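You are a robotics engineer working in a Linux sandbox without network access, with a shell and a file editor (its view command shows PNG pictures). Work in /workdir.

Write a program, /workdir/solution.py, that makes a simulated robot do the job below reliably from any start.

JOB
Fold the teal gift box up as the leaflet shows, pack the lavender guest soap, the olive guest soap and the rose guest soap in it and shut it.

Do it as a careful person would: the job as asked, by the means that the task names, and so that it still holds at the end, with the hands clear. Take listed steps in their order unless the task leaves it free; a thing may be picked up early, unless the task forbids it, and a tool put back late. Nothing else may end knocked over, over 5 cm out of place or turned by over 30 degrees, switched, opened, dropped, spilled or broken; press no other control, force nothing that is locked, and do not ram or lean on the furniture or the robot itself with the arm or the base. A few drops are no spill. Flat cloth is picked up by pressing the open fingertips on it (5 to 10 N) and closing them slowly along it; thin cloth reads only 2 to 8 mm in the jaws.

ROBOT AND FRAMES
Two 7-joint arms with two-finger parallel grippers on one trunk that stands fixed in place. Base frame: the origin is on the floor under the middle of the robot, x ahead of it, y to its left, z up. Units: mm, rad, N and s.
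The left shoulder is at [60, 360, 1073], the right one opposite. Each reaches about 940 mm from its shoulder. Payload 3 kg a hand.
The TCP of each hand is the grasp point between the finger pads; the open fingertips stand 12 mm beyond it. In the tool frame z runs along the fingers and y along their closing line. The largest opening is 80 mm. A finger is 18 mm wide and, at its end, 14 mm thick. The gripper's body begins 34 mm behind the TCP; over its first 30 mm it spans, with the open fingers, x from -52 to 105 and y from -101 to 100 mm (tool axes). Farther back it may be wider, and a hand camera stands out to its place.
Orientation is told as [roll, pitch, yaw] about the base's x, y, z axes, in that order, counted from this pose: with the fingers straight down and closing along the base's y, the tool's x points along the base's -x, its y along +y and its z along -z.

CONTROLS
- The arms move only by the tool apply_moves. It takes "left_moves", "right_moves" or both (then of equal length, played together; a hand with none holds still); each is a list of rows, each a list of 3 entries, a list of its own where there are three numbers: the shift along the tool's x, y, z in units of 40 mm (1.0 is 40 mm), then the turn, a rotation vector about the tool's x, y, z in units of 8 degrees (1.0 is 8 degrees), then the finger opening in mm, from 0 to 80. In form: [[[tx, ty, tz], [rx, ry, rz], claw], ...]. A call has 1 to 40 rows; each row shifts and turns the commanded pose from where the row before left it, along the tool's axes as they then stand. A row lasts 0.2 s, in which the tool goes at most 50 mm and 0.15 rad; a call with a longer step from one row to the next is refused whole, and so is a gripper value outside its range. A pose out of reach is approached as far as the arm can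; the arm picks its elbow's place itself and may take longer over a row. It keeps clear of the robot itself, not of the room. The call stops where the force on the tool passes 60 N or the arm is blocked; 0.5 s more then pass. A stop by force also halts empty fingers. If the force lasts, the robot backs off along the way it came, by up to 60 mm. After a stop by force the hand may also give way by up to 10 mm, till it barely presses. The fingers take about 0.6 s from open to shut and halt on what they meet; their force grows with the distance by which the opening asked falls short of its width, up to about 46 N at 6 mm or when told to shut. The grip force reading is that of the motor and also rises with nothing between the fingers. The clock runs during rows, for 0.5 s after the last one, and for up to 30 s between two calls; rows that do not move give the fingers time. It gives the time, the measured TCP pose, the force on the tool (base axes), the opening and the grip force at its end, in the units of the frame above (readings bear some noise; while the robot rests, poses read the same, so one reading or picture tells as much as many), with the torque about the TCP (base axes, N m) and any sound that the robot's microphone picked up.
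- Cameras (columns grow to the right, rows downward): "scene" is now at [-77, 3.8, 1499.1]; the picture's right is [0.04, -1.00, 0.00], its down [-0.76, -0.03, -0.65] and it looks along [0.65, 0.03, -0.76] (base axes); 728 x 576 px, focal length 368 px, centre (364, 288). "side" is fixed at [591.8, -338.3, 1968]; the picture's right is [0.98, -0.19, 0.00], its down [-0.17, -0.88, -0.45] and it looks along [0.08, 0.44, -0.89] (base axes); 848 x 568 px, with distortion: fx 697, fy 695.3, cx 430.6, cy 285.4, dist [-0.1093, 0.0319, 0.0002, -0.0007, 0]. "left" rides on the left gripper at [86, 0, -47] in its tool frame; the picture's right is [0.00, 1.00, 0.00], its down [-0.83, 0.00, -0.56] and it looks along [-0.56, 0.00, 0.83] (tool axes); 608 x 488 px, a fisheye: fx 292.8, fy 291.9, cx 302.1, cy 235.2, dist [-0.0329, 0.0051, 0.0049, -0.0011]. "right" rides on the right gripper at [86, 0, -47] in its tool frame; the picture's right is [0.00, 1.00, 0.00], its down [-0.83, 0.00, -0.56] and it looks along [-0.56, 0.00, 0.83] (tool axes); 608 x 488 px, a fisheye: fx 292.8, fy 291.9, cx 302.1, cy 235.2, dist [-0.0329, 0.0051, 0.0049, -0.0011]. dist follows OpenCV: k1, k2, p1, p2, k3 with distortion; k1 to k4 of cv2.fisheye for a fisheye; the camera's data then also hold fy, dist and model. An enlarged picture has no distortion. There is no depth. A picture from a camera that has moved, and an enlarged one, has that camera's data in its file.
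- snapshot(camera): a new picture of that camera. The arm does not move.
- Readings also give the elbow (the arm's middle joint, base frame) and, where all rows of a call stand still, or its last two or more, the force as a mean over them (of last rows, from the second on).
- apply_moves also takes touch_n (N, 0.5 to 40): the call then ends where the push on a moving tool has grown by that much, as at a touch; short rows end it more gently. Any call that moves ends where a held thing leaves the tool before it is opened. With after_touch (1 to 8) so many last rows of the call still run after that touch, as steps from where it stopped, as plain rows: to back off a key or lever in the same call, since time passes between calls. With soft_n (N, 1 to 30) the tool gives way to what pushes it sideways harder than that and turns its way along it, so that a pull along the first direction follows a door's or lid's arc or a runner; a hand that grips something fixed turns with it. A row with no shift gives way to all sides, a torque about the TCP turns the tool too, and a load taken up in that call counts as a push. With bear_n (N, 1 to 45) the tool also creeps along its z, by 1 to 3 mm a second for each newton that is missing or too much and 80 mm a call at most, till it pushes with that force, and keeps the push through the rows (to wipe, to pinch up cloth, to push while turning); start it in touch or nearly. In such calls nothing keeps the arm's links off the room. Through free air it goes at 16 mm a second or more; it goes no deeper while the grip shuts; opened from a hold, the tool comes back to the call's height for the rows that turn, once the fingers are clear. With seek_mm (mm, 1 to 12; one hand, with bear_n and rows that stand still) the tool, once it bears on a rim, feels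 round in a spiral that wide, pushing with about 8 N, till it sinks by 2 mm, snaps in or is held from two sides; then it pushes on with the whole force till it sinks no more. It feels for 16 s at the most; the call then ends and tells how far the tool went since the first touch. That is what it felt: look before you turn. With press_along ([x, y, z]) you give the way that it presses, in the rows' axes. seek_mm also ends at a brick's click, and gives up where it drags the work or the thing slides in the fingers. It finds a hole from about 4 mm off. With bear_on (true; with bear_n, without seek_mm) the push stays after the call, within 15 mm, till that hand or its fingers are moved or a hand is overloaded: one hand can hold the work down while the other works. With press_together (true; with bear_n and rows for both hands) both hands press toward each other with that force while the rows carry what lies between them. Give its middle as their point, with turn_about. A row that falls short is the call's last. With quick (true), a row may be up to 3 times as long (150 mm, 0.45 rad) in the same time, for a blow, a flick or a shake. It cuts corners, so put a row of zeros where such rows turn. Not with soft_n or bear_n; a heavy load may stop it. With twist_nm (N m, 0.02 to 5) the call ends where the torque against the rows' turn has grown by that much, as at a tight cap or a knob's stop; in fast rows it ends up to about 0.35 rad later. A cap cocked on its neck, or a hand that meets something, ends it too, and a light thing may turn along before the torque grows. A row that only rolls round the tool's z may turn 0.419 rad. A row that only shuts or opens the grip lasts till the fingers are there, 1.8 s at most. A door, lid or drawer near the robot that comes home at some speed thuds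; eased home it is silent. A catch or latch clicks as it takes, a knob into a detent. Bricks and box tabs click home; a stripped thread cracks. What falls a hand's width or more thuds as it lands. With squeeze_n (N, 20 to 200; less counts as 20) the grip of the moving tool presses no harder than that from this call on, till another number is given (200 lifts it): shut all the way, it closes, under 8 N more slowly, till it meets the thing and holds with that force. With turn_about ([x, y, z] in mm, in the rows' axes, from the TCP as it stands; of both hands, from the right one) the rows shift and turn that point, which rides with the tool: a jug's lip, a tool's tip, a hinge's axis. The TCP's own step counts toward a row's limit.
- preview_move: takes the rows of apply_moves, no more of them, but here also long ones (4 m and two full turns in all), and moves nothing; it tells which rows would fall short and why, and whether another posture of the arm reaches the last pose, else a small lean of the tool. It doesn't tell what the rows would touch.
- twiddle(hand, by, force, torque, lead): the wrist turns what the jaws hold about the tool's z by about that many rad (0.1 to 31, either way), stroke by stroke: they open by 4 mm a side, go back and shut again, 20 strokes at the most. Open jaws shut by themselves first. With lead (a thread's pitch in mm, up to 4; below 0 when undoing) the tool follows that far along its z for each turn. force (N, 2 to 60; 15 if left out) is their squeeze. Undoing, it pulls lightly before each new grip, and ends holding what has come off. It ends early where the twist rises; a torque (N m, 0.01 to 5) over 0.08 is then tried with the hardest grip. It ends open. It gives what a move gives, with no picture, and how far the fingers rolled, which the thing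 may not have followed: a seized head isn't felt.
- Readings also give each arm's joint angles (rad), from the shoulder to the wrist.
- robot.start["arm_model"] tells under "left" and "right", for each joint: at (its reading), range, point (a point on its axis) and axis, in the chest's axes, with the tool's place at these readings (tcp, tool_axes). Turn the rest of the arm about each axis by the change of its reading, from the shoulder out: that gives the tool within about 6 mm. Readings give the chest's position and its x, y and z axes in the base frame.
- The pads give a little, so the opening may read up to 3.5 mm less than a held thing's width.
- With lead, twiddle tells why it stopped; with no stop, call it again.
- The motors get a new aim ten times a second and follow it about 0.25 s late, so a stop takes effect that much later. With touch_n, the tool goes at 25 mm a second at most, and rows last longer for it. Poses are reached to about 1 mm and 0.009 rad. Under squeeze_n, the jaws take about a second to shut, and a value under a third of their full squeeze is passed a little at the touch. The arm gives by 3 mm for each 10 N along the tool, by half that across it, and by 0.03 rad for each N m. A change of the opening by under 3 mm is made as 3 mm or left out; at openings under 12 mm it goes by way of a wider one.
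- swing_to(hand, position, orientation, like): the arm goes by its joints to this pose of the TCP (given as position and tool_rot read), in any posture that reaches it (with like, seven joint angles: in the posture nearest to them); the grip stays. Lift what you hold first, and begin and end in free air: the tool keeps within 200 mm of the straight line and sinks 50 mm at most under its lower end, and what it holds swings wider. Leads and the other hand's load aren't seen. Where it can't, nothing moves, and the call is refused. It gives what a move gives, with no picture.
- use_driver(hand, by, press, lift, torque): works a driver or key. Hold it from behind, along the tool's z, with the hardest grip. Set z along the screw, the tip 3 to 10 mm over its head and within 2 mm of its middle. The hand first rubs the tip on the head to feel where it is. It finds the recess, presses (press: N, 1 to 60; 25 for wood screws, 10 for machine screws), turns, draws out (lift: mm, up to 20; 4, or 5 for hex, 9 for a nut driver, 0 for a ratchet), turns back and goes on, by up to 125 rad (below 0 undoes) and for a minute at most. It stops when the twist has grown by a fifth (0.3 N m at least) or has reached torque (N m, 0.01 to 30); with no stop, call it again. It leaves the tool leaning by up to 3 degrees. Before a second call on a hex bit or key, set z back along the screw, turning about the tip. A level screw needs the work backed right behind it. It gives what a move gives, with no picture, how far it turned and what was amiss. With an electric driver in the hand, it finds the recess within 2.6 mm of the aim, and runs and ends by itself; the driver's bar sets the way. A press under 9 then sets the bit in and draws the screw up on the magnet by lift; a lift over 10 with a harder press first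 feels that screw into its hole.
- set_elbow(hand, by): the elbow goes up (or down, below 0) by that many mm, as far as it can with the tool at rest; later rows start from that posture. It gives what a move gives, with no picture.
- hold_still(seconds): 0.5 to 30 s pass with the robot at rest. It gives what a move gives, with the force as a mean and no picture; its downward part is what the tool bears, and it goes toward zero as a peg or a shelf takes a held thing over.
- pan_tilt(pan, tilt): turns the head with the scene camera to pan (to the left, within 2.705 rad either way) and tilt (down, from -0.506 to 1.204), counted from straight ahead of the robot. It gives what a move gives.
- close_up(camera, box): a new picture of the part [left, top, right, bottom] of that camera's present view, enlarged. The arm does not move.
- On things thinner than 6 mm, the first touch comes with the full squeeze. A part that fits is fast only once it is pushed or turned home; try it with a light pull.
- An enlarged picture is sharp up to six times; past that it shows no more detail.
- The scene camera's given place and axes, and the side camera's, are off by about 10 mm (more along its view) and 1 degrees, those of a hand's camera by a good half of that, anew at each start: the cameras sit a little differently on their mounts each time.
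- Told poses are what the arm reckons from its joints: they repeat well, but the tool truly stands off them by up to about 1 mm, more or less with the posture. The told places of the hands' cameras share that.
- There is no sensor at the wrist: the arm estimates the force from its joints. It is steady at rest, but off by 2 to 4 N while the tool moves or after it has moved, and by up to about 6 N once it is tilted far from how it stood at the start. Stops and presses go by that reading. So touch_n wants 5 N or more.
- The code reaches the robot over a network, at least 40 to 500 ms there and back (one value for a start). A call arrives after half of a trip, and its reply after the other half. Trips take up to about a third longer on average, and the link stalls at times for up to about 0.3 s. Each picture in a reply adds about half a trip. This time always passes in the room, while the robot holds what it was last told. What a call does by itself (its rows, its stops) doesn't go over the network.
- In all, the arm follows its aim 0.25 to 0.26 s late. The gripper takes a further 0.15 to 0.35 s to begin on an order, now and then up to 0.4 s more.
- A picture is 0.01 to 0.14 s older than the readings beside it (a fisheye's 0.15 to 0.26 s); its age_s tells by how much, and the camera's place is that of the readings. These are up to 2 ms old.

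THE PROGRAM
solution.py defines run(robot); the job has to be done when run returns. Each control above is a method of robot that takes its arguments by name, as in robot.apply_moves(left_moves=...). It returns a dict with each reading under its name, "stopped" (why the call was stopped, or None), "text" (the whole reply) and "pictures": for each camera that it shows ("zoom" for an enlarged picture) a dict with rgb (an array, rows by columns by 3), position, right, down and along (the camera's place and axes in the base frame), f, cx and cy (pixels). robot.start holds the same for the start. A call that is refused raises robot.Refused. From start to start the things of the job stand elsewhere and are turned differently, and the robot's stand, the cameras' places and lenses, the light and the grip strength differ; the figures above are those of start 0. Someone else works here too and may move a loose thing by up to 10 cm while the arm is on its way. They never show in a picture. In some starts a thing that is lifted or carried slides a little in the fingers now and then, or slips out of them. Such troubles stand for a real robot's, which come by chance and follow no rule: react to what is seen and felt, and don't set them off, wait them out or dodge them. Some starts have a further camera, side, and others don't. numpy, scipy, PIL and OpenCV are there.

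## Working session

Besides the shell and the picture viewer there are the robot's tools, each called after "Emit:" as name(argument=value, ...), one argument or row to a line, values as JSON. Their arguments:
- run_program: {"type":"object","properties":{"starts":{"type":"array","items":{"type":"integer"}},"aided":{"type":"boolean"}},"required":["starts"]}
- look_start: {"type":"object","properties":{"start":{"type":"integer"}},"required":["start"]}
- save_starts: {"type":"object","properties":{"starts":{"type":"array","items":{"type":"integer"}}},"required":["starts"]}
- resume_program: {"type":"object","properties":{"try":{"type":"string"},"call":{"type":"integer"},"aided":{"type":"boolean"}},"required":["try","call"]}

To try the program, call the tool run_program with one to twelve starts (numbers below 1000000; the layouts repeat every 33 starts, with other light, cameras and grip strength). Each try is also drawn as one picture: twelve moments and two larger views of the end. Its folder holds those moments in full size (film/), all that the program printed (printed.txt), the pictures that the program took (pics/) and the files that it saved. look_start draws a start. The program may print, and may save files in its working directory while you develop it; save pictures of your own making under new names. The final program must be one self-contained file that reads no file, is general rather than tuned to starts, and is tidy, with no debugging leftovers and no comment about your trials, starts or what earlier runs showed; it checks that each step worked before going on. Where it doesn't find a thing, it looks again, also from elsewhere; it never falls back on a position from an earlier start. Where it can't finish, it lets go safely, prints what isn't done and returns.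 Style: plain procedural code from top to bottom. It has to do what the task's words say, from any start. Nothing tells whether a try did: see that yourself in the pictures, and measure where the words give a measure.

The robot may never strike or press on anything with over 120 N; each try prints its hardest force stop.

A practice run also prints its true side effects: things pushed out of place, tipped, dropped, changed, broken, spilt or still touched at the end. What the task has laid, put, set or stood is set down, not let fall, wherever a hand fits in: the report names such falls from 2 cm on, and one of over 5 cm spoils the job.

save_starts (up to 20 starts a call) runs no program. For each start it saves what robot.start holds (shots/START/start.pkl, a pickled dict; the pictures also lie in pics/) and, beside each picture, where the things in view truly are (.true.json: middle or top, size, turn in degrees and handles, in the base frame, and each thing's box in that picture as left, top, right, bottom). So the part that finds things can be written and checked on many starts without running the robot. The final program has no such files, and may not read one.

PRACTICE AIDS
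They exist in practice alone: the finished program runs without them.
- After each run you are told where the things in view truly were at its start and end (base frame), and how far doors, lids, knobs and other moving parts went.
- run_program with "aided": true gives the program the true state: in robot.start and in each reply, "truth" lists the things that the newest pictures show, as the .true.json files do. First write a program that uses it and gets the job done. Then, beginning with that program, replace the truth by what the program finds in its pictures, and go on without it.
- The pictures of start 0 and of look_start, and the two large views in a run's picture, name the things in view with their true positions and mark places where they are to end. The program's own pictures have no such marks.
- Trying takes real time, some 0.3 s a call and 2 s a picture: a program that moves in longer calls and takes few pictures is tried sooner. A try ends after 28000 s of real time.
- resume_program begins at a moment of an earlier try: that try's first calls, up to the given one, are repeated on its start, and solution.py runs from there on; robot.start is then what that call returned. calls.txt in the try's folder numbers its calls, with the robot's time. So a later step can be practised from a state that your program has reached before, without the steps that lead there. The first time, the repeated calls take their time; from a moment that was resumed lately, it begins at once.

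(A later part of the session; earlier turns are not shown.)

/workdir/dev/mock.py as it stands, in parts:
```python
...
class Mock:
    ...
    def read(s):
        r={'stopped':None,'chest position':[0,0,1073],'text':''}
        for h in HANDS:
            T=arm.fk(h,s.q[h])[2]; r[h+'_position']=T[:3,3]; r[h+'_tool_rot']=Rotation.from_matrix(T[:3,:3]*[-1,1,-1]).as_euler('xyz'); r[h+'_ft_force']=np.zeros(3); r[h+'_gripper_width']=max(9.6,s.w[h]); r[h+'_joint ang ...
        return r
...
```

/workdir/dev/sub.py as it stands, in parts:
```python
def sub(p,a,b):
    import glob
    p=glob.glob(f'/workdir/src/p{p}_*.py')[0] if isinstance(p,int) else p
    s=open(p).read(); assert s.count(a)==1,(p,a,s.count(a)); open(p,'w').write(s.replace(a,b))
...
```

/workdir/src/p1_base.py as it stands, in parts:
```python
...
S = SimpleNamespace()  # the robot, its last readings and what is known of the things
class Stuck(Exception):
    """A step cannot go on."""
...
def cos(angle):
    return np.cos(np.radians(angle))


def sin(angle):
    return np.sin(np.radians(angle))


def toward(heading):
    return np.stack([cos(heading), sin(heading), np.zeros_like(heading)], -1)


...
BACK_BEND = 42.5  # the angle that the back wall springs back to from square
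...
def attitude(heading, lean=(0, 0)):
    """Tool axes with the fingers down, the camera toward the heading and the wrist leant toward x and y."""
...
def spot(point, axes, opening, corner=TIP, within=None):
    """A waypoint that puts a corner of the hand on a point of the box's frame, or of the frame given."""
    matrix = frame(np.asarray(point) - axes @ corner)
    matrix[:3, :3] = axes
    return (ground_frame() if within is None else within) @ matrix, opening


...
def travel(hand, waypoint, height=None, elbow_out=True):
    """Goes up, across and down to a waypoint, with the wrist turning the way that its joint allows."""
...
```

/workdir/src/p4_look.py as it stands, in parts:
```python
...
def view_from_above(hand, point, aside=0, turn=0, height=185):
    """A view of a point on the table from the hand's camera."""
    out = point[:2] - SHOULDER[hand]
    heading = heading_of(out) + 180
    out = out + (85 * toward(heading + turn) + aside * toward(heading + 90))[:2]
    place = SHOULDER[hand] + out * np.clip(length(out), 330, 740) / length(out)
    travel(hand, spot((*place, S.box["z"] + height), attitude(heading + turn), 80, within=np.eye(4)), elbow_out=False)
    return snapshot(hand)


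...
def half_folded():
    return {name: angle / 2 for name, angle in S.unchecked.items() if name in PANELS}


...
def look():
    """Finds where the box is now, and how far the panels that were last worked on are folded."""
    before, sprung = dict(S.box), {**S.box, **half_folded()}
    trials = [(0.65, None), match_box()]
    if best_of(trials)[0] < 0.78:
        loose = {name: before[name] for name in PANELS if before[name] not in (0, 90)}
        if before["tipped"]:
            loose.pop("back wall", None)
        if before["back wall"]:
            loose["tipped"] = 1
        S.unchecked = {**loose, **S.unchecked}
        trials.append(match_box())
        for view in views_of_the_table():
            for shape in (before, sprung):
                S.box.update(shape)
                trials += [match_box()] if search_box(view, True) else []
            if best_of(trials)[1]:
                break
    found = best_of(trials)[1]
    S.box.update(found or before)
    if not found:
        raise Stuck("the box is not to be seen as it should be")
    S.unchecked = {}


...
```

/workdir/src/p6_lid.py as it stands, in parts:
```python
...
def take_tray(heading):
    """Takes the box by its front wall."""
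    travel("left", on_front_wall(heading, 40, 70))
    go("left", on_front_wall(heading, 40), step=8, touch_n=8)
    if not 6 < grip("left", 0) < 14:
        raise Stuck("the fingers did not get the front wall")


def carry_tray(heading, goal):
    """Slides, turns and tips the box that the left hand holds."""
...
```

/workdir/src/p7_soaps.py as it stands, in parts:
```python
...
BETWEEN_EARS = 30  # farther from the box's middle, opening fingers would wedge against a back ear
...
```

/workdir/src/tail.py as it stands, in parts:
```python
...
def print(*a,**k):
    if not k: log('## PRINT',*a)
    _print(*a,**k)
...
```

```bash
cd /workdir && cat src/p5_walls.py
```

```text
# ---------------------------------------------------------------- folding the walls

def come_down(hand, point, axes, gap, corner=TIP, droop=0):
    """Lowers the shut fingers beside the card till they are just clear of the table, and gives that height."""
    travel(hand, spot(point + 8 * UP, axes, 0, corner))
    if move(hand, shifted(hand, -13 * UP), step=1, touch_n=5):
        gap -= droop  # beyond the table's edge the card may hang down
    elif where(hand, corner)[2] > 5:
        raise Stuck("the fingers came down on something")
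    else:
        S.height_error[hand] += where(hand, corner)[2] - TOUCH_GAP
        S.aim[hand] = tool(hand)
    move(hand, spot(point + (TOUCH_GAP + gap) * UP, axes, 0, corner))
    return TOUCH_GAP + gap


def push_blank(hand, contact, inward, heading, distance):
    """Pushes the flat blank along the table by its edge."""
    facing = 180 + 55 * SIDES[hand] - S.box["yaw"]
    axes = attitude(facing + wrap(inward - facing, 180))
    tip = np.append(contact, 0) - FINGER_HALF_WIDTH * toward(inward)
    tip[2] = come_down(hand, tip - 14 * toward(inward), axes, 1.3)
    path = []
    for part in np.linspace(0, 1, 9):
        x, y, turn = push_result(contact, heading, part * distance)
        path.append(spot(tip, axes, 0, within=ground_frame() @ frame((x, y, 0), turn * UP)))
    move(hand, *path, step=5, touch_n=10)
    x, y, turn = push_result(contact, heading, max(0, (where(hand) - tip) @ toward(heading)))
    S.box["x"], S.box["y"] = laid(box_place(), [(x, y)])[0]
    S.box["yaw"] += turn
    move(hand, shifted(hand, 3 * UP - 8 * toward(inward)))


def place_blank():
    """Pushes the blank to where both hands can work on it, and corrects the cameras' places there."""
    goal = best_place(FOR_WALLS, slid=False)
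    good = min(25, merit(goal, FOR_WALLS) - 6)
    for _ in range(16):
        push = plan_push(goal) if merit(box_place(), FOR_WALLS) < good else None
        if push is None:
            break
        push_blank(*push)
        look()
    if merit(box_place(), FOR_WALLS) < good - 25:
        raise Stuck("the flat box is not where both hands reach it")
    middle = carried(ground_frame(), BALANCE)
    if (fit_box(view_from_above("left", middle), place_unknowns(S.box), 10) < 0.5 or not align_scene_camera()
            or fit_box(view_from_above("right", middle), mount_unknowns("right"), 30) < 0.5):
        raise Stuck("the views of the flat box do not agree")


def side_of(hand):
    """The sign of the box's x on this hand's side."""
    return SIDES[hand] if sin(S.box["yaw"]) < 0 else -SIDES[hand]


def other(hand):
    return HANDS[1 - HANDS.index(hand)]


def outward(hand, lean, turn=0):
    """The attitude in which the two hands fit side by side: the camera and the wrist to the outside."""
    return attitude(90 - 90 * side_of(hand) + turn, (side_of(hand) * lean, 0))


def press_on(hand, point, axes, opening, force, corner=TIP):
    travel(hand, spot(point + 12 * UP, axes, opening, corner))
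    touch_down(hand, 20)
    if where(hand, corner)[2] > point[2] + 9:
        raise Stuck(f"the {hand} hand came down on something")
    bear(hand, force, bear_on=True)


def hold_down(hand, x, y, lean, opening, force=25):
    """Presses the card to the table, x from the middle on the hand's own side."""
    press_on(hand, (side_of(hand) * x, y, CARD), outward(hand, lean), opening, force)


def leading_corner(axes, out, opening=0):
    """The edge of the fingertips that leads when they move against the direction out."""
    across = -np.round(axes.T @ out)[:2] * [FINGER_HALF_WIDTH, FINGER_THICKNESS + opening / 2]
    return (*across, TIP[2])


def lift_edge(hand, crease, out, width, heading, angle):
    """Presses the fingertips against a flat panel's edge and takes it up, so that it stays off the table."""
    axes = attitude(heading, -3 * out[:2])
    corner = leading_corner(axes, out)
    for gap, droop in ((0.8, 0), (0.6, 4), (0.4, 6)):
        come_down(hand, crease + (width + 6) * out, axes, gap, corner, droop)
        bear(hand, 12, -out)
        caught = (where(hand, corner) - crease) @ out > width - 8
        if caught:
            # The arc widens a little, so that the pressure eases and the card does not buckle.
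            arc = [(width + a / 40) * (sin(a) * UP + cos(a) * out) - width * out for a in range(3, angle + 1, 3)]
            move(hand, *[shifted(hand, shift) for shift in arc], step=4)
        move(hand, spot(crease + (width + 16) * out + 30 * UP, axes, 0, corner), step=12)
        if caught:
            return
    raise Stuck("the fingers did not catch the card's edge")


def behind_panel(width, angle):
    """How far out from the crease and how high the fingertips stand to push a panel over to this angle."""
    radius = np.interp(angle, [70, 90, 110], [width, width - 8, width - 12])
    out = radius * cos(angle) + CARD / 2 * sin(angle) - np.interp(angle, [0, 70, 130, 170], [3, 0, 0, 6])
    return out, max(2.5, radius * sin(angle) + CARD / 2 * (1 - cos(angle)) - np.interp(angle, [70, 90], [8, 0]))


def fold_panel(hand, name, crease, out, width, headings, lean, angle, seconds):
    """Lifts a flat panel, pushes it well past where it is to stay, and holds it while the crease sets."""
    def at(along, height, part):
        axes = attitude(headings[1], (side_of(hand) * lean * min(1, part), 0))
        return spot(crease + along * out + height * UP, axes, 0, leading_corner(axes, out))

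    out, lies_flat = toward(out), S.box[name] < 15
    expect({name: KEPT_BEND * angle})
    if lies_flat:
        lift_edge(hand, crease, out, width, headings[0], 45)
    else:
        travel(hand, at(width + 16, 30, 0))
    go(hand, at(width + 16, 30, 0), at(width + 8, 2.5, 0))
    move(hand, *[at(*behind_panel(width, a), a / 90) for a in range(10, angle + 1, 5)], step=5, touch_n=16)
    if (where(hand) - crease) @ out > behind_panel(width, angle - 15)[0] + 22:
        raise Stuck(f"the {name} was not pushed far enough")
    wait(seconds)
    rise(hand, 100)
    look()
    if S.box[name] < KEPT_BEND * angle - 20:
        raise Stuck(f"the {name} did not stay folded")


def fold_side(hand):
    hold_down(other(hand), 50, 0, 12, 50, 22)
    out = 90 - 90 * side_of(hand)
    fold_panel(hand, f"{hand} side", (side_of(hand) * 96.5, 0, 0), out, 48, (270, out), 12, 135, 6)


def fold_ear(hand, end, angle):
    """Straddles the side with open fingers and draws the ear at its front (-1) or back (1) end in."""
    side = side_of(hand)

    def at(a, opening, shift=(0, 0, 0)):
        axes = outward(hand, np.interp(a, [110, 140], [12, 5]), -side * end * np.interp(a, [10, 60], [28, 8]))
        radius = np.interp(a, [90, 91, 120, 170], [46, 28.6, 28.6, 60])
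        off = np.interp(a, [130, 160], [1.5, 4.5])
        point = np.array([side * (100 - radius * sin(a) + off * cos(a)), end * (58.2 + radius * cos(a) + off * sin(a)), 0])
        point -= axes @ [FINGER_HALF_WIDTH * (1 if a > 90 else -1), opening / 2 * np.sign(axes[1, 1] * end), 0]
        point[2] = np.interp(a, [30, 60, 120, 150], [14, 17, 17, 11])
        return spot(point + shift, axes, opening)

    expect({f"{hand} {'back' if end > 0 else 'front'} ear": KEPT_BEND * angle})
    travel(hand, at(-10, 80, (side * 12, 0, 48)), 100)
    go(hand, at(-10, 80), step=8, touch_n=10)
    move(hand, *[at(a, 80) for a in range(0, 61, 10)], step=5, touch_n=12)
    grip(hand, 40)
    move(hand, *[at(a, 40) for a in range(90, angle + 1, 10)], step=5, touch_n=18)
    if length(tool(hand)[:3, 3] - at(angle, 40)[0][:3, 3]) > 14:
        raise Stuck("the ear was not drawn in far enough")
    if end > 0:
        wait(5)
    move(hand, *[at(a, 40) for a in range(angle, 109, -10)], step=5)
    move(hand, at(80, 80), at(60, 80), step=5)
    rise(hand, 100)


def fold_ears(hand):
    hold_down(other(hand), 22 if S.box[f"{other(hand)} back ear"] > 45 else 45, 0, 12, 40, 20)
    expect({f"{hand} side": 73})
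    fold_ear(hand, 1, 150)
    fold_ear(hand, -1, 130)
    look()


def roll_front():
    """Folds the front wall up and the inner wall over it, and presses the tabs home."""
    hold_down("left", 8, 98, 10, 80)
    crease, out, width = np.array([53, -109.6, 0]), toward(270), 55
    lies_flat = S.box["front wall"] + S.box["wall top"] < 20
    expect({"front wall": 90, "wall top": 90, "inner wall": 90})

    def leading(y, z, lean=0):
        axes = attitude(0, (10, -lean))
        return spot((66, y, z), axes, 44, leading_corner(axes, out, 44))

    def backing(z, lean, opening, slack=0):
        """The outer finger holds the front wall upright while the inner one turns the inner wall down."""
        return spot((66, FRONT - 5 - slack, z), attitude(0, (10, -lean)), opening, (0, max(opening, 10) / 2, TIP[2]))

    arc = [behind_panel(width, a) for a in range(15, 81, 5)]
    sweep = [leading(-61.6 - 72 * cos(a), 73 * sin(a), min(42, a - 35)) for a in range(48, 109, 12)]
    if lies_flat:
        lift_edge("right", crease, out, width, 0, 60)
    else:
        travel("right", leading(-205, 30))
    go("right", leading(-205, 30), leading(-200, 6), leading(-175, 5), step=8)
    move("right", *[leading(crease[1] - along, height) for along, height in arc], step=5, touch_n=15)
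    # The inner finger carries the walls up till the outer one is behind the front wall.
    for _ in range(3):
        move("right", *sweep, backing(39, 35, 36), step=5, touch_n=20)
        if where("right")[1] > -55:
            break
        move("right", *sweep[:-2][::-1], step=10)
    else:
        raise Stuck("the front wall does not come up")
    # An ear that the inner wall has drawn in blocks it, and springs back when the wall is eased.
    for force in (22, 25, 28, 31, 34, 34):
        if move("right", backing(30, 0, 36), step=3, touch_n=force):
            break
        move("right", backing(41, 38, 36, 4), backing(39, 35, 36), step=3, touch_n=30)
    else:
        raise Stuck("the inner wall does not go down over the ears")
    # The robot may stop by itself where the inner wall's edge slides off the finger's pad.
    for _ in range(4):
        if move("right", backing(16, 0, 27), step=3, touch_n=25):
            break
    rise("left", 100)
    for _ in range(3):
        if move("right", backing(12, -6, 27), backing(15, -6, 27), step=3, touch_n=25):
            break
    else:
        raise Stuck("the inner wall does not go down to the floor")
    # The tabs drag on the floor. Rocking the hand as it squeezes lifts the inner wall and lets them slide.
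    for _ in range(6):
        move("right", *[backing(16, lean, 0) for lean in (-6, -6, -6, -6, -3, 0, 3, 6, 6)])
        if S.read["right_gripper_width"] < 10.5:
            break
    if not 5 < S.read["right_gripper_width"] < 16:
        raise Stuck("the fingers did not get the front wall")
    move("right", backing(15, 0, 0))
    press_on("left", (-42, FRONT, RIM + 3), outward("left", 12), 0, 30)
    # With a light squeeze the fingers slide down the front wall and draw the inner wall along.
    grip("right", 0, squeeze_n=20)
    for z in (12, 9, 6, 5, 5, 5, 5):
        if S.clicks < 2:
            move("right", *[backing(z, lean, 0) for lean in (0, -3, -6, -3, 0)])
    grip("right", 30, squeeze_n=200)
    rise("right", 100)
    look()
    if S.clicks < 2 or S.box["front wall"] < 80:
        raise Stuck("the tabs did not click home")
    S.box.update({name: 90 for name in PANELS if name.endswith(("side", "ear", "top", "inner wall", "front wall"))})
```

```bash
cd /workdir && cat src/p6_lid.py
```

```text
# ---------------------------------------------------------------- back wall, wings and flap

SHUT = {"back wall": 90, "lid": 90, "flap": 90}


def on_front_wall(heading, opening, height=30):
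    return spot((0, FRONT, height), attitude(heading), opening, within=tray_frame())


def take_tray(heading):
    """Takes the box by its front wall."""
    travel("left", on_front_wall(heading, 40, 70))
    go("left", on_front_wall(heading, 40), step=8, touch_n=8)
    if not 6 < grip("left", 0) < 14:
        raise Stuck("the fingers did not get the front wall")


def carry_tray(heading, goal):
    """Slides, turns and tips the box that the left hand holds."""
    changes = {key: value - S.box[key] for key, value in goal.items()}
    rows = int(max(abs(change) / {"x": 15, "y": 15, "tipped": 0.04}.get(key, 4) for key, change in changes.items())) + 1
    states, path = [], []
    for left_to_go in np.linspace(1, 0, rows + 1)[1:]:
        S.box.update({key: goal[key] - left_to_go * change for key, change in changes.items()})
        states.append(dict(S.box))
        path.append(on_front_wall(heading, 0))
    if not move("left", *path) or S.read["left_gripper_width"] < 6:
        S.box.update(states[np.argmin([length(pose[:3, 3] - tool("left")[:3, 3]) for pose, _ in path])])
        S.unchecked["tipped"] = 1
        raise Stuck("the box was not carried all the way")


def leave_tray(heading):
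    grip("left", 40)
    go("left", on_front_wall(heading, 40, 75), step=12)
    look()


def bring_tray(needs):
    """Brings the box to a place that suits the next stage of the work."""
    x, y, yaw = best_place(needs)
    turn = wrap(yaw - S.box["yaw"])
    heading = min((0, 180), key=lambda h: abs(wrap(wrist_turn("left", on_front_wall(h, 0)[0]) + turn / 2)))
    take_tray(heading)
    carry_tray(heading, {"x": x, "y": y, "yaw": S.box["yaw"] + turn, "tipped": needs["tipped"]})
    leave_tray(heading)


def fold_back_wall():
    """Tips the tray up against the back wall, which the table holds, and sets it back on its floor."""
    take_tray(180)
    S.unchecked["back wall"] = BACK_BEND
    carry_tray(180, {"tipped": 1, "back wall": 92})
    wait(3)
    carry_tray(180, {"tipped": 0, "back wall": BACK_BEND})
    leave_tray(180)
    if S.box["back wall"] < BACK_BEND - 12:
        raise Stuck("the back wall did not stay folded")
    S.box["back wall"] = BACK_BEND


def fold_wing(hand):
    side = side_of(hand)
    name = "left wing" if side < 0 else "right wing"
    hold_down(other(hand), 67, 196, 12, 20)
    fold_panel(hand, name, (side * 92, 189, 0), 90 - 90 * side, 40, (90, 90), 0, 170, 5)


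def fold_flap():
    """Leaves the flap short of square, so that it will press against the front wall and hold the lid shut."""
    hold_down("left", 12, 148, 8, 36, 30)
    heading = 90 - 90 * side_of("right")
    fold_panel("right", "flap", (side_of("right") * 60, 222.7, 0), 90, 40, (heading, heading), 8, 120, 1)


def firm_tabs():
    """Presses the inner wall down, which carrying the box by it draws up a little."""
    press_on("left", (0, FRONT, RIM), attitude(180), 0, 30)
    look()


def tuck_flap():
    """The left hand pushes the lid over while the right one first holds the box and then bends the flap in."""
    def along(angle):
        return np.array([0, cos(angle), sin(angle)])

    def behind_lid(angle, shift=(0, 0, 0)):
        opening, lean = np.interp(angle, [70, 110], [0, 80]), np.interp(angle, [163, 178], [38, 25])
        point = BACK_CREASE + np.interp(angle, [40, 75], [155, 128]) * along(angle)
        if angle > 90:
            point = LID_CREASE + 80 * along(angle)
        return spot(point + CARD / 2 * along(angle - 90) + shift, attitude(180, (0, lean)), opening,
                    (0, -opening / 2 - FINGER_THICKNESS, TIP[2]))

    def on_flap(lid, flap, gap=CARD / 2):
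        point = LID_CREASE + 113 * along(lid) + 21 * along(lid + flap) + gap * along(lid + flap - 90)
        return spot(point, axes, 50, corner)

    axes, corner = attitude(270, (0, -33)), (-FINGER_HALF_WIDTH, 0, TIP[2])
    press_on("right", (0, FRONT - 0.5, RIM), axes, 50, 15, corner)
    first = min(S.box["back wall"] - 9, 80)
    travel("left", behind_lid(first, (0, 15, 0)))
    go("left", *[behind_lid(angle) for angle in np.linspace(first, 90, 20)], touch_n=15)
    go("left", *[behind_lid(angle) for angle in range(94, 130, 5)], touch_n=15)
    move("right", shifted("right", (0, -8, 9)))
    S.aim["right"] = tool("right")
    go("right", shifted("right", (0, -38, 12)), step=12)
    go("left", *[behind_lid(angle) for angle in range(134, 151, 4)], touch_n=15)
    go("right", on_flap(150, 60, 45), on_flap(150, 60, 6), step=8)
    angles = [*np.linspace((150, 60), (152, 112), 12), *np.linspace((153, 112), (163, 112), 8)]
    play({"left": [behind_lid(lid) for lid, _ in angles], "right": [on_flap(*both) for both in angles]})
    go("right", shifted("right", (0, -60, 30)), step=20)
    park("right")
    move("left", *[behind_lid(angle) for angle in range(166, 179, 3)], touch_n=15)
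    wait(6)
    go("left", shifted("left", (0, 15, 25)), shifted("left", (0, 130, 35)), step=8)


def lid_angle():
    return S.box["back wall"] + S.box["lid"]


def check_lid(least):
    expect(SHUT)
    rise("left", 200)
    wait(3)
    look()
    if lid_angle() < least:
        raise Stuck("the lid did not stay shut")


def shut_lid():
    if lid_angle() < 160:
        S.unchecked.update(SHUT)
        tuck_flap()
        check_lid(160)
    S.unchecked.update(SHUT)
    travel("left", spot((0, -35, RIM + 45), attitude(90), 60))
    move("left", spot((0, -35, RIM + 1), attitude(90), 60), step=4, touch_n=15)
    wait(4)
    check_lid(174)
```

```bash
cd /workdir && cat src/p7_soaps.py src/p8_run.py; cat dev/sub.py; cat b.sh
```

```text
# ---------------------------------------------------------------- the soaps

# Tints are the logarithms of red and of blue over green.
SOAPS = {"lavender": (0.15, 0.33), "olive": (-0.29, -0.26), "rose": (0.32, 0.15)}
SURROUNDINGS = [(0.17, -0.25), (0.18, -0.5), (0, 0), (-0.67, 0), (-0.35, 0)]  # wood, grey things and the box
SOAP_SIZES = [(60, 36, 21), (60, 21, 36)]
BOARD_THICKNESS = 10
BETWEEN_EARS = 30  # farther from the box's middle, opening fingers would wedge against a back ear


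def soap_middle(soap):
    return np.array([soap[key] for key in "xyz"])


def soap_faces(soap):
    pose = frame(soap_middle(soap), soap["yaw"] * UP)
    half = np.array(soap["size"]) / 2 - 0.7  # its edges are rounded
    ring = np.array([(1, -1, 0), (1, 1, 0), (-1, 1, 0), (-1, -1, 0)])
    top, bottom = carried(pose, (ring + UP) * half), carried(pose, (ring[::-1] - UP) * half)
    return [top, bottom, *rim_faces(top, bottom)]


def in_box(point):
    return (abs(carried(np.linalg.inv(ground_frame()), point)[:2]) < (90, 52)).all()


def tints(view):
    """The tint of each pixel of a view, and that of the table in it."""
    tint = np.log((view.rgb[..., ::2] + 4) / (view.rgb[..., 1:2] + 4))
    bare = MAP_CORNER + CELL * np.argwhere((S.inside > 30) & (S.room > 60))[::5, ::-1]
    pixels = project(view, np.insert(bare.astype(float), 2, S.box["z"], -1))[None]
    colours = sample(view.rgb, pixels, 0)
    seen = (colours.min(-1) > 30) & (tealness(colours) < 0)
    return tint, np.median(sample(tint, pixels, 0)[seen], 0) if seen.any() else SURROUNDINGS[0]


def true_tints(view):
    """A view's tints without its camera's colour cast. The whole room, as the scene camera shows it, is grey."""
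    (room, table), (tint, table_here) = tints(S.scene), tints(view)
    return tint - table_here + table - np.median(room, (0, 1))


def likeness(tint, name, colour):
    """Above zero where a tint is nearer to this soap's colour than to any other."""
    others = SURROUNDINGS + [SOAPS[other_name] for other_name in SOAPS if other_name != name]
    return (np.min([length(tint - rival) for rival in others], 0) - length(tint - colour)).astype(np.float32)


def spot_soap(view, name):
    """The soap as a view shows it, or None."""
    tint, best = true_tints(view), (0, None)
    patches = broad_parts((likeness(tint, name, SOAPS[name]) > 0) & (view.rgb.max(-1) > 40), 5)
    _, labels, stats, centres = cv2.connectedComponentsWithStats(patches)
    for label in 1 + np.argsort(-stats[1:, cv2.CC_STAT_AREA])[:8]:
        middle = seen_at(view, centres[label], S.box["z"] + 20)
        area = stats[label, cv2.CC_STAT_AREA] * scale(view, middle) ** 2
        if not 700 < area < 6000 or mapped(S.inside, middle[:2]) < -20:
            continue
        field = likeness(tint, name, np.median(tint[labels == label], 0))
        ground = S.box["z"] + (CARD if in_box(middle) else BOARD_THICKNESS)
        for size, yaw in product(SOAP_SIZES, range(0, 180, 45)):
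            soap = dict(zip("xyz", seen_at(view, centres[label], ground + size[2] / 2)), yaw=yaw, size=size)
            height = [] if view.camera == "scene" else [(soap, "z", 3)]
            score = fit(view, field, partial(soap_faces, soap), place_unknowns(soap) + height, 16)
            score += overlap(view, soap_faces(soap), labels == label) - 0.05 * SOAP_SIZES.index(size)
            best = best_of([best, (score - (1.0 if in_box(middle) else 1.25), soap)])
    return best[1]


def soap_views(name):
    """Close views of the table, from where the soap was last seen outward, and then views from the hands."""
    park(*HANDS)
    tiles = np.mgrid[450:1000:250, -750:800:250].reshape(2, -1).T
    tiles = tiles[mapped(S.inside, tiles) > -100]
    last = soap_middle(S.soaps[name])[:2] if name in S.soaps else box_place()[:2]
    for tile in [last] + sorted(tiles, key=lambda tile: length(tile - last)):
        yield close_up(np.array([[*tile, S.box["z"]]]), 210)
    for beside_box in ((0, 0, 0), (150, -60, 0), (0, -150, 0)):
        yield view_from_above("right", carried(ground_frame(), beside_box), turn=90, height=200)
    yield from (view for view in views_of_the_table() if view.camera != "scene")


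def find_soap(name):
    for view in soap_views(name):
        soap = spot_soap(view, name)
        if soap:
            S.soaps[name] = soap
            return soap_middle(soap)
    raise Stuck(f"the {name} soap is not to be seen")


def arm_stretch(hand, pose):
    """The distance from the shoulder to the wrist."""
    out = carried(pose, (0, 0, -207)) - [*SHOULDER[hand], S.read["chest position"][2]]
    return np.hypot(out @ pose[:3, 2], length(out @ pose[:3, :2]) - 88)


def crowding(pose, opening, points):
    """How far these points reach into the hand or into a margin round it."""
    x, y, z = carried(np.linalg.inv(pose), points).T
    behind_tips = TIP[2] - z
    thickness = np.interp(behind_tips, [0, 34], [FINGER_THICKNESS, 25.5])
    fingers = [FINGER_HALF_WIDTH - abs(x), opening / 2 + thickness - abs(y), behind_tips]
    palm = [35 - abs(x), 102 - abs(y), behind_tips - 46]
    camera = [81 - abs(x - 29), 45 - abs(y), behind_tips - 46]
    return max(0, 4 + np.min([fingers, palm, camera], 1).max())


def choose_grasp(name, hands):
    """The grasp on a soap that keeps clearest of other things and is as upright as the arm's reach allows."""
    soap, grasps = S.soaps[name], []
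    faces = box_faces() + [soap_faces(S.soaps[other_name])[0] for other_name in S.soaps if other_name != name]
    edges = np.vstack([np.linspace(face, np.roll(face, 1, 0), 20).reshape(-1, 3) for face in faces])
    edges = edges[np.argsort(length(edges - soap_middle(soap)))[:1500]]
    places = {depth: free_place(name, depth / 2) for depth in soap["size"][:2]}
    for turn, lean, sideways, gap in product((-90, 90, 0, 180), range(-8, 41, 4), range(-12, 13, 4), (20, 9)):
        width, depth = soap["size"][:2] if turn % 180 else soap["size"][1::-1]
        height = max(8 - soap["size"][2] / 2, soap["size"][2] / 2 - 16) + abs(lean) / 12
        aside = np.clip(places[depth] - np.clip(places[depth], -BETWEEN_EARS, BETWEEN_EARS), 6 - depth / 2, depth / 2 - 6)
        pose, opening = spot((aside, 0, height), attitude(0, (-lean, sideways)), width + gap,
                             within=frame(soap_middle(soap), (soap["yaw"] + turn) * UP))
        cost = abs(lean) + 2 * abs(sideways) + 12 * crowding(pose, opening, edges) - 2.5 * width - gap
        for hand in hands:
            stretch, twist = arm_stretch(hand, pose), abs(wrist_turn(hand, pose))
            strain = 5 * max(0, stretch - 698) + 5 * max(0, twist - 150) + twist / 60 + stretch / 50
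            grasps.append(SimpleNamespace(cost=cost + strain, hand=hand, pose=pose, opening=opening, lean=lean,
                                          size=(depth, width, soap["size"][2])))
    return min(grasps, key=lambda grasp: grasp.cost)


def short_of(grasp, distance, opening=None):
    return grasp.pose @ frame((0, 0, -distance)), grasp.opening if opening is None else opening


def holds(grasp):
    width = S.read[grasp.hand + "_gripper_width"]
    return width > 17 and abs(width - grasp.size[1]) < 17


def take_soap(name):
    """Looks at the soap from close by and takes it."""
    for _ in range(4):
        grasp = choose_grasp(name, HANDS)
        park(other(grasp.hand))
        travel(grasp.hand, short_of(grasp, 90, 80), elbow_out=False)
        soap = spot_soap(snapshot(grasp.hand), name)
        if soap is None:
            break
        earlier, S.soaps[name] = grasp, soap
        grasp = choose_grasp(name, [grasp.hand])
        if length(grasp.pose[:3, 3] - earlier.pose[:3, 3]) > 25:
            continue
        travel(grasp.hand, short_of(grasp, 70), 70)
        go(grasp.hand, short_of(grasp, 45))
        if not move(grasp.hand, short_of(grasp, 0), step=5, touch_n=8):
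            move(grasp.hand, shifted(grasp.hand, 2 * UP))
            if length(tool(grasp.hand)[:3, 3] - grasp.pose[:3, 3]) > 8:
                raise Stuck(f"the fingers did not get down beside the {name} soap")
        grip(grasp.hand, 0)
        if not holds(grasp):
            raise Stuck(f"the fingers did not get the {name} soap")
        grasp.middle = carried(np.linalg.inv(tool(grasp.hand)), soap_middle(soap)) * [1, 0, 1]
        return grasp
    raise Stuck(f"the {name} soap is not where it was seen")


def free_place(name, half_width):
    """The x in the box at which a soap keeps clear of the other soaps, and of the sides where the wings go."""
    places = np.arange(half_width - 80, 81 - half_width)
    gaps = [np.full(len(places), 6)]
    for other_name, soap in S.soaps.items():
        if other_name != name and in_box(soap_middle(soap)):
            x = carried(np.linalg.inv(ground_frame()), soap_faces(soap)[0])[:, 0]
            gaps.append(np.maximum(x.min() - places, places - x.max()) - half_width)
    return places[np.argmax(np.min(gaps, 0) - np.maximum(abs(places) - 42, 0) / 5 + places / 100)]


def lay_soap(name, grasp):
    """Carries the held soap low over the front wall and sets it down in the box."""
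    def over(heading, height):
        return spot((x, 7, height), attitude(heading), 0, grasp.middle)

    # A soap that was taken at a slant comes down on one edge and settles away from the camera.
    hand, lean, (half_width, _, half_height) = grasp.hand, grasp.lean, np.array(grasp.size) / 2
    x = free_place(name, half_width) - half_width * (1 - cos(lean)) * np.sign(lean) - half_height * sin(lean)
    hang = half_height * cos(lean) + half_width * abs(sin(lean))
    low = RIM + hang + 10
    go(hand, (tool(hand) @ frame((0, 0, -30)), 0), step=10)
    behind_box = where(hand)[1] > 30
    travel(hand, over(heading_of(tool(hand)[:3, 0]) - S.box["yaw"], low), None if behind_box else low)
    travel(hand, over(180, low), RIM)
    if not holds(grasp):
        raise Stuck(f"the {name} soap slipped out of the fingers")
    move(hand, over(180, CARD + hang - 1), step=4, touch_n=10)
    if not holds(grasp) or where(hand, grasp.middle)[2] > hang + 30:
        raise Stuck(f"the {name} soap was not set down in the box")
    width = S.read[hand + "_gripper_width"]
    grip(hand, min(80, width + 6))
    move(hand, shifted(hand, 20 * UP), step=5)
    if grip(hand, width - 14) > width - 8:
        raise Stuck("the box came up with the fingers")
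    rise(hand, 85)


def pack_soap(name):
    """Lays a soap in the box. One that has fallen in is taken up once more to be set in its place."""
    for other_name in SOAPS.keys() - S.soaps.keys():
        find_soap(other_name)
    if in_box(find_soap(name)):
        if name in S.settled:
            return
        S.settled.add(name)
    S.unchecked = {"back wall": BACK_BEND}
    grasp = take_soap(name)
    try:
        lay_soap(name, grasp)
    except Stuck:
        grip(grasp.hand, S.opening[grasp.hand])
        if holds(grasp):
            travel(grasp.hand, short_of(grasp, 90, 0))
            move(grasp.hand, short_of(grasp, 0, 0), step=5, touch_n=8)
        raise
    S.settled.add(name)
    look()
    if not in_box(find_soap(name)):
        raise Stuck(f"the {name} soap is not in the box")


def check_soaps():
    for name in SOAPS:
        pack_soap(name)


# ---------------------------------------------------------------- the job

def let_go():
    """Opens the hands where they are and draws them back."""
    for hand in sorted(HANDS, key=lambda hand: length(S.read[hand + "_ft_force"])):
        S.aim[hand] = tool(hand)
        width = S.read[hand + "_gripper_width"]
        if width > S.opening[hand] + 30:
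            move(hand, shifted(hand, -where(hand)[2] * UP), step=4, touch_n=8)
        if width > S.opening[hand] + 2:
            grip(hand, min(80, width + 20))
        if where(hand)[2] < 170:
            move(hand, (tool(hand) @ frame((0, 0, -45)), S.opening[hand]), step=10)
            grip(hand, 80)
            rise(hand, 120)


def attempt(step, *arguments):
    """Does a step, and where that fails lets go, looks at the box again and starts the step anew."""
    for tries_left in (3, 2, 1, 0):
        try:
            if tries_left < 3 and step is not survey:
                look()
            return step(*arguments)
        except (Stuck, S.robot.Refused) as trouble:
            print(f"{step.__name__}: {trouble}")
            let_go()
            if tries_left == 0:
                raise


def run(robot):
    S.robot, S.read, S.arm_model = robot, robot.start, robot.start["arm_model"]
    S.clicks, S.unchecked, S.soaps, S.settled = 0, {}, {}, set()
    S.opening, S.height_error = dict.fromkeys(HANDS, 80), dict.fromkeys(HANDS, 0)
    S.aim = {hand: tool(hand) for hand in HANDS}
    S.box = dict.fromkeys([*PANELS, "x", "y", "yaw", "tipped"], 0.0)
    S.box["z"] = min(tool(hand)[2, 3] for hand in HANDS) - 240
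    steps = [("finding the flat box", survey), ("bringing it within reach", place_blank)]
    steps += [(f"folding the {hand} side", fold_side, hand) for hand in HANDS]
    steps += [(f"folding the {hand} ears", fold_ears, hand) for hand in HANDS]
    steps += [("rolling the front wall", roll_front), ("turning the box", bring_tray, FOR_LID),
              ("folding the back wall", fold_back_wall), ("laying the lid on the table", bring_tray, FOR_WINGS)]
    steps += [("folding a wing", fold_wing, hand) for hand in HANDS]
    steps += [("folding the flap", fold_flap), ("standing the box on its floor", bring_tray, FOR_LID),
              ("firming the tabs", firm_tabs)]
    steps += [(f"packing the {name} soap", pack_soap, name) for name in SOAPS]
    steps += [("checking that all soaps are in", check_soaps), ("shutting the lid", shut_lid)]
    for number, (_, *step) in enumerate(steps):
        try:
            attempt(*step)
        except (Stuck, robot.Refused):
            print("Not done:", ", ".join(words for words, *_ in steps[number:]))
            return
    print("The box is folded, packed and shut.")
def sub(p,a,b):
    import glob
    p=glob.glob(f'/workdir/src/p{p}_*.py')[0] if isinstance(p,int) else p
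    s=open(p).read(); assert s.count(a)==1,(p,a,s.count(a)); open(p,'w').write(s.replace(a,b))
def func(p,name,new):
    import glob,re
    p=glob.glob(f'/workdir/src/p{p}_*.py')[0]; s=open(p).read()
    m=re.search(rf'^def {name}\(.*?(?=^\S|\Z)',s[:],re.S|re.M) 
    a=s.index(f'\ndef {name}(')+1; m=re.search(r'\n\n\n(?=\S)|\n*\Z',s[a:]); b=a+m.start()
    open(p,'w').write(s[:a]+new.strip('\n')+s[b:])
#!/bin/bash
cd /workdir; cat src/p*.py src/tail.py src/$1.py > solution.py; python -c "import ast;ast.parse(open('solution.py').read())"; date
```

```bash
cd /workdir && ls runs | tail -12; cat src/tail.py | head -120; cat l.sh; cat src/m1.py
```

```text
058_start13
058_start14
058_start5
058_start6
059_start13
059_start15
059_start16
059_start18
059_start19
059_start43
059_start45
059_start47


import sys as _sys, time as _time, pickle as _pickle, traceback as _tb
np.set_printoptions(suppress=True,precision=1,linewidth=200)
ABBR={"left side":"LS","right side":"RS","left front ear":"LFE","right front ear":"RFE","left back ear":"LBE","right back ear":"RBE","front wall":"FW","wall top":"WT","inner wall":"IW","back wall":"BW","lid":"LID","left lid wing":"LW","right lid wing":"RW","lid flap":"FL"}
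TR={}; SHOWN={}
def log(*a):
    with open('log.txt','a') as f: print(*a,file=f)
class Spy:
    def __init__(s,r): s.r=r; s.start=r.start; s.Refused=r.Refused; s.n=0; s.t=0
    def __getattr__(s,name):
        def call(**kw):
            fs=[f.name for f in _tb.extract_stack()][:-1]; fs=fs[len(fs)-fs[::-1].index('run'):]
            try: r=getattr(s.r,name)(**kw)
            except s.Refused as e: log('## REFUSED',s.n,name,e); raise
            s.n+=1; s.t=r.get('clock',s.t)
            for t in r.get('truth') or []: TR[t['name'].replace('teal gift box','box')]=t
            now={a:round(TR['box '+k]['now']) for k,a in ABBR.items() if 'box '+k in TR}
            for k,t in TR.items():
                if k=='box' or 'soap' in k: now[k[:4]]=(*[round(v) for v in t['centre']],round(t['yaw']),round(t.get('tilt',0)))
            ch=[k for k in now if k not in SHOWN or np.abs(np.subtract(now[k],SHOWN[k])).max()>1]; SHOWN.update({k:now[k] for k in ch})
            o=[f'{s.n} t{s.t:.0f}','/'.join(f for f in fs if f not in('play','move','go','<genexpr>','<listcomp>','attempt','stage','_run'))[-40:]]
            if 'left_position' in r and hasattr(S,'box'):
                S.read=r
                for h in HANDS:
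                    if h+'_moves' in kw: o+=[h[0].upper(),where(h),'F',np.round(ground_frame()[:3,:3].T@r[h+'_ft_force']).astype(int),f"g{r[h+'_gripper_width']:.1f}"]
            if r.get('stopped'): o+=['touch' if 'as much as was asked' in r['stopped'] else 'STOP:'+r['stopped'][26:150]]
            o+=['SHORT:'+l.split('can: ')[-1][:110] for l in r['text'].split('\n') if 'out of reach' in l]
            if name=='swing_to': o+=['swing',kw['hand'],np.array(r[kw['hand']+'_joint angles'])]
            if r.get('heard'): o+=['HEARD',r['heard']]
            with open('text.txt','a') as f: print(s.n,[l for l in r['text'].split('\n') if not l.startswith(('left_','right_','chest','head','clock')) or 'joint a' in l or 'elbow' in l],file=f)
            log(*o,*[f'{k}={now[k]}'.replace(' ','') for k in ch]); return r
        return call
def cmp(tag):
    if 'box' not in TR: return log('##',tag,S.robot.n,box_place(),' '.join(f"{a}={S.box[k.replace('lid ','')]:.0f}" for k,a in ABBR.items()))
    T=TR['box']; c=carried(tray_frame(),[0,0,1.5])
    log('##',tag,S.robot.n,f't{S.robot.t:.0f}',np.round(box_place()),'err',np.array([*(c-T['centre']),wrap(S.box['yaw']-T['yaw'])]),' '.join(f"{a}={S.box[k.replace('lid ','')]:.0f}/{TR['box '+k]['now']:.0f}" for k,a in ABBR.items() if 'box '+k in TR and (k.replace('lid ','') in S.unchecked or abs(S.box[k.replace('lid ','')]-TR['box '+k]['now'])>8)))
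_rc=read_creases; _lk=look; LQ=[]
def read_creases(view,panels):
    q=_rc(view,panels); LQ.append((q,view)); return q
def look():
    LQ.clear(); un=dict(S.unchecked)
    try: _lk()
    finally:
        view=LQ[-1][1]; u2,S.unchecked=S.unchecked,un; cmp('look '+'/'.join(f'{max(a for a,_ in LQ[k:k+2]):.2f}' for k in range(0,min(16,len(LQ)),2))+(f" tip{S.box['tipped']:.0f}" if S.box['tipped'] else '')); S.unchecked=u2
        im=view.rgb.astype(np.uint8); _pickle.dump((SimpleNamespace(**{**vars(view),'rgb':im}),dict(S.box),S.mount,TR),open(f'look{S.robot.n:03d}.pkl','wb'))
        for f in box_faces(): cv2.polylines(im,[np.round(project(view,f)).astype(np.int32)],True,(255,255,0))
        cv2.imwrite(f'look{S.robot.n:03d}.jpg',im[...,::-1])
def keep(): _pickle.dump({k:(SimpleNamespace(**{**vars(v),'rgb':v.rgb.astype(np.uint8)}) if k=='scene' else v) for k,v in vars(S).items() if k not in('robot','read')},open(f'state{S.robot.n:03d}.pkl','wb'))
_ss=spot_soap
def spot_soap(view,name):
    r=_ss(view,name); t=TR.get(name+' guest soap')
    if not r: log('## soap',name,view.camera,'none')
    if r:
        log('## soap',name,view.camera,np.round([r[k] for k in 'xyz']),r['size'][1],*(['err',np.array([r[k] for k in 'xyz'])-t['centre'],round(wrap(r['yaw']-t['yaw'],180),1)] if t else []))
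    if 1:
        im=view.rgb.astype(np.uint8); _pickle.dump((SimpleNamespace(**{**vars(view),'rgb':im}),dict(S.box),S.mount,TR),open(f'soap{S.robot.n:03d}.pkl','wb'))
    return r
_at=attempt; FIRST=0; LAST=99; NSTEP=[0]
def attempt(step,*a):
    NSTEP[0]+=1
    if NSTEP[0]==FIRST: vars(S).update(STATE); S.scene=snapshot('scene'); wait(0.5)
    if not FIRST<=NSTEP[0]<=LAST: return
    _at(step,*a); keep(); log('## done',NSTEP[0],step.__name__,S.robot.n,f't{S.robot.t:.0f}')
_print=print
def print(*a,**k):
    if not k: log('## PRINT',*a)
    _print(*a,**k)
_run=run; N0=0
def run(robot):
    spy=Spy(robot); spy.n=N0; spy.start={'arm_model':None,**spy.start}; _run(spy)
#!/bin/bash
sed -E 's/^([0-9]+) t[0-9]+ ([a-z_]+\/)*/\1 /; s/  */ /g; s/\[ /[/g' | cut -c1-${1:-150}
```

```bash
cd /workdir && for r in runs/059_*; do echo == $r; awk '/## done 13/{f=1} /## done 16/{f=0} f' $r/log.txt | grep '## look' | cut -c1-170; done
```

```text
== runs/059_start13
## look 0.88/0.88 368 t899 [590. 102.   5.] err [-1.9  0.9 -0.7 -0.1] 
## look 0.72/0.72/0.99/0.07/1.00/0.27/0.99/0.15 382 t923 [591. 100.   4.] err [-0.8 -0.5 -0.7 -0.6] 
## look 0.99/0.99 407 t990 [592. 101.   5.] err [-0.  -0.4 -0.7 -0.4] BW=37/39
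== runs/059_start15
## look 0.96/0.96 345 t908 [619.  50.  -5.] err [-2.3 -0.7 -0.9 -0.3] FL=70/59
## look 0.94/0.94 355 t933 [620.  50.  -5.] err [-1.1 -1.1 -0.9  0.1] FL=70/59
## look 0.99/0.98 387 t993 [620.  50.  -6.] err [-1.4 -1.  -0.9 -0.6] BW=40/41 FL=70/59
== runs/059_start16
## look 0.91/0.91 479 t1099 [641.   2.   1.] err [-0.5  1.  -0.5  0.6] FL=70/61
## look 0.74/0.74/0.98/0.12/0.96/0.34/0.99/0.30 493 t1122 [640.   0.   0.] err [-0.7  1.1 -0.5  0. ] 
## look 0.99/0.99 522 t1183 [641.  -0.   0.] err [ 0.2  0.9 -0.5  0.2] BW=37/39
== runs/059_start18
## look 0.96/0.96 383 t810 [469. 210.  15.] err [-1.2  1.  -0.8  0.3] 
## look 0.86/0.86 393 t827 [468. 209.  16.] err [-0.8  0.5 -0.8  0.8] 
## look 0.98/0.96 418 t864 [468. 209.  14.] err [-0.7  0.1 -0.8 -0.8] BW=38/39
== runs/059_start19
## look 0.90/0.90 379 t830 [559. 152.  10.] err [-2.   0.6 -0.7 -0.1] 
## look 0.85/0.85 389 t850 [559. 151.  11.] err [-1.6 -0.3 -0.7  0.8] 
## look 1.00/0.96 414 t889 [560. 151.   9.] err [-1.5 -0.  -0.7 -0.8] BW=39/40
== runs/059_start43
## look 0.85/0.85 385 t822 [519. 142.  11.] err [ 0.1  1.2 -0.5  1.2] WT=90/79 IW=90/100
## look 0.76/0.76/0.99/0.24/0.99/0.17/0.99/0.20 399 t842 [519. 142.  10.] err [-0.1  0.7 -0.5 -0.4] 
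## look 0.99/0.99 428 t901 [518. 142.   9.] err [-0.5  0.6 -0.5 -0.6] BW=37/39
== runs/059_start45
## look 0.97/0.97 378 t882 [611.  60.  -5.] err [ 0.2  0.1 -1.2  0.1] WT=90/82 FL=70/61
## look 0.95/0.95 388 t904 [611.  60.  -5.] err [-0.3 -0.1 -1.2  0.2] FL=70/61
## look 0.99/1.00 413 t955 [612.  60.  -5.] err [ 1.5 -0.  -0.2 -0.2] BW=40/41 FL=70/61
== runs/059_start47
## look 0.84/0.84 345 t840 [611. -20.  -4.] err [ 1.1 -0.   0.1  0.8] LW=91/100
## look 0.72/0.72/0.99/0.01/0.99/0.28/0.99/0.29 359 t864 [610. -20.  -5.] err [ 1.5  0.4  0.1 -0.4] LW=91/100
## look 0.98/0.99 386 t920 [609. -20.  -6.] err [ 0.1  0.4  0.1 -0.9] BW=37/39 LW=91/100
## look 0.99/1.00 408 t958 [610. -20.  -5.] err [ 1.2  0.5  0.1 -0.5] BW=38/39 LW=91/100
```

```bash
cd /workdir && python - <<'EOF'
exec(open('dev/sub.py').read())
sub(4,'''    before, sprung = dict(S.box), {**S.box, **half_folded()}
''','''    if 0 < S.box["back wall"] < BACK_BEND + 3 and not S.box["tipped"]:
        S.unchecked.setdefault("back wall", BACK_BEND)  # it sags under the open lid's weight
    before, sprung = dict(S.box), {**S.box, **half_folded()}
''')
sub(7,'''    S.unchecked = {"back wall": BACK_BEND}
''','')
sub(6,'''        raise Stuck("the back wall did not stay folded")
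    S.box["back wall"] = BACK_BEND
''','''        raise Stuck("the back wall did not stay folded")
''')
sub(6,'''    take_tray(heading)
    carry_tray(heading, {"x"''','''    take_tray(heading)
    if needs["tipped"]:
        S.box["back wall"] = BACK_BEND
    carry_tray(heading, {"x"''')
sub(4,'''    travel(hand, spot((*place, S.box["z"] + height), attitude(heading + turn), 80, within=np.eye(4)), elbow_out=False)
''','''    above = spot((*place, S.box["z"] + height), attitude(heading + turn), 80, within=np.eye(4))
    travel(hand, above, elbow_out=False)
''')
sub(5,'''        point = np.array([side * (100 - radius * sin(a) + off * cos(a)), end * (58.2 + radius * cos(a) + off * sin(a)), 0])
''','''        point = ([100, 58.2, 0] + radius * toward(a + 90) + off * toward(a)) * [side, end, 0]
''')
sub(6,'''    rows = int(max(abs(change) / {"x": 15, "y": 15, "tipped": 0.04}.get(key, 4) for key, change in changes.items())) + 1
''','''    most_in_a_row = {"x": 15, "y": 15, "yaw": 4, "back wall": 4, "tipped": 0.04}
    rows = int(max(abs(change) / most_in_a_row[key] for key, change in changes.items())) + 1
''')
sub(7,'''        aside = np.clip(places[depth] - np.clip(places[depth], -BETWEEN_EARS, BETWEEN_EARS), 6 - depth / 2, depth / 2 - 6)
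''','''        aside = places[depth] - np.clip(places[depth], -BETWEEN_EARS, BETWEEN_EARS)
        aside = np.clip(aside, 6 - depth / 2, depth / 2 - 6)
''')
EOF
cat src/p*.py > /tmp/final.py; awk 'length>120{print FILENAME": "FNR": "length}' /tmp/final.py; python -m pyflakes /tmp/final.py 2>&1 | head; python -m pycodestyle --max-line-length=120 /tmp/final.py 2>&1 | head
python - <<'EOF'
import ast,re,collections
s=open('/tmp/final.py').read(); t=ast.parse(s)
names=[n.name for n in t.body if isinstance(n,(ast.FunctionDef,ast.ClassDef))]+[x.id for n in t.body if isinstance(n,ast.Assign) for x in n.targets if isinstance(x,ast.Name)]
use=collections.Counter(n.id for n in ast.walk(t) if isinstance(n,ast.Name) and isinstance(n.ctx,ast.Load))
print('unused',[n for n in names if not use[n]])
for f in ast.walk(t):
    if isinstance(f,ast.FunctionDef):
        st={n.id for n in ast.walk(f) if isinstance(n,ast.Name) and isinstance(n.ctx,ast.Store)}|{a.arg for a in f.args.args}
        ld={n.id for n in ast.walk(f) if isinstance(n,ast.Name) and isinstance(n.ctx,ast.Load)}
        if st-ld-{'_'}: print(f.name,st-ld-{'_'})
print(re.findall(r'\n{4,}.*',s), repr(s[-60:]))
import numpy as np
g={}; exec(s,g)
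a=37.;radius=46;off=2;side=-1;end=1
print(([100, 58.2, 0] + radius * g['toward'](a + 90) + off * g['toward'](a)) * [side, end, 0], np.array([side * (100 - radius * g['sin'](a) + off * g['cos'](a)), end * (58.2 + radius * g['cos'](a) + off * g['sin'](a)), 0]))
a=-10
print(([100, 58.2, 0] + radius * g['toward'](a + 90) + off * g['toward'](a)) * [side, end, 0], np.array([side * (100 - radius * g['sin'](a) + off * g['cos'](a)), end * (58.2 + radius * g['cos'](a) + off * g['sin'](a)), 0]))
EOF
```

```text
python3.13: No module named pyflakes
python3.13: No module named pycodestyle
unused ['run']
[] '    return\n    print("The box is folded, packed and shut.")\n'
[-73.91377996  96.14086351   0.        ] [-73.91377996  96.14086351   0.        ]
[-109.95743168  103.15386028    0.        ] [-109.95743168  103.15386028    0.        ]
```

```bash
cd /workdir && ./b.sh m1 && cp -r src src_bak_060
```

```text
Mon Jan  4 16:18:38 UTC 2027
```

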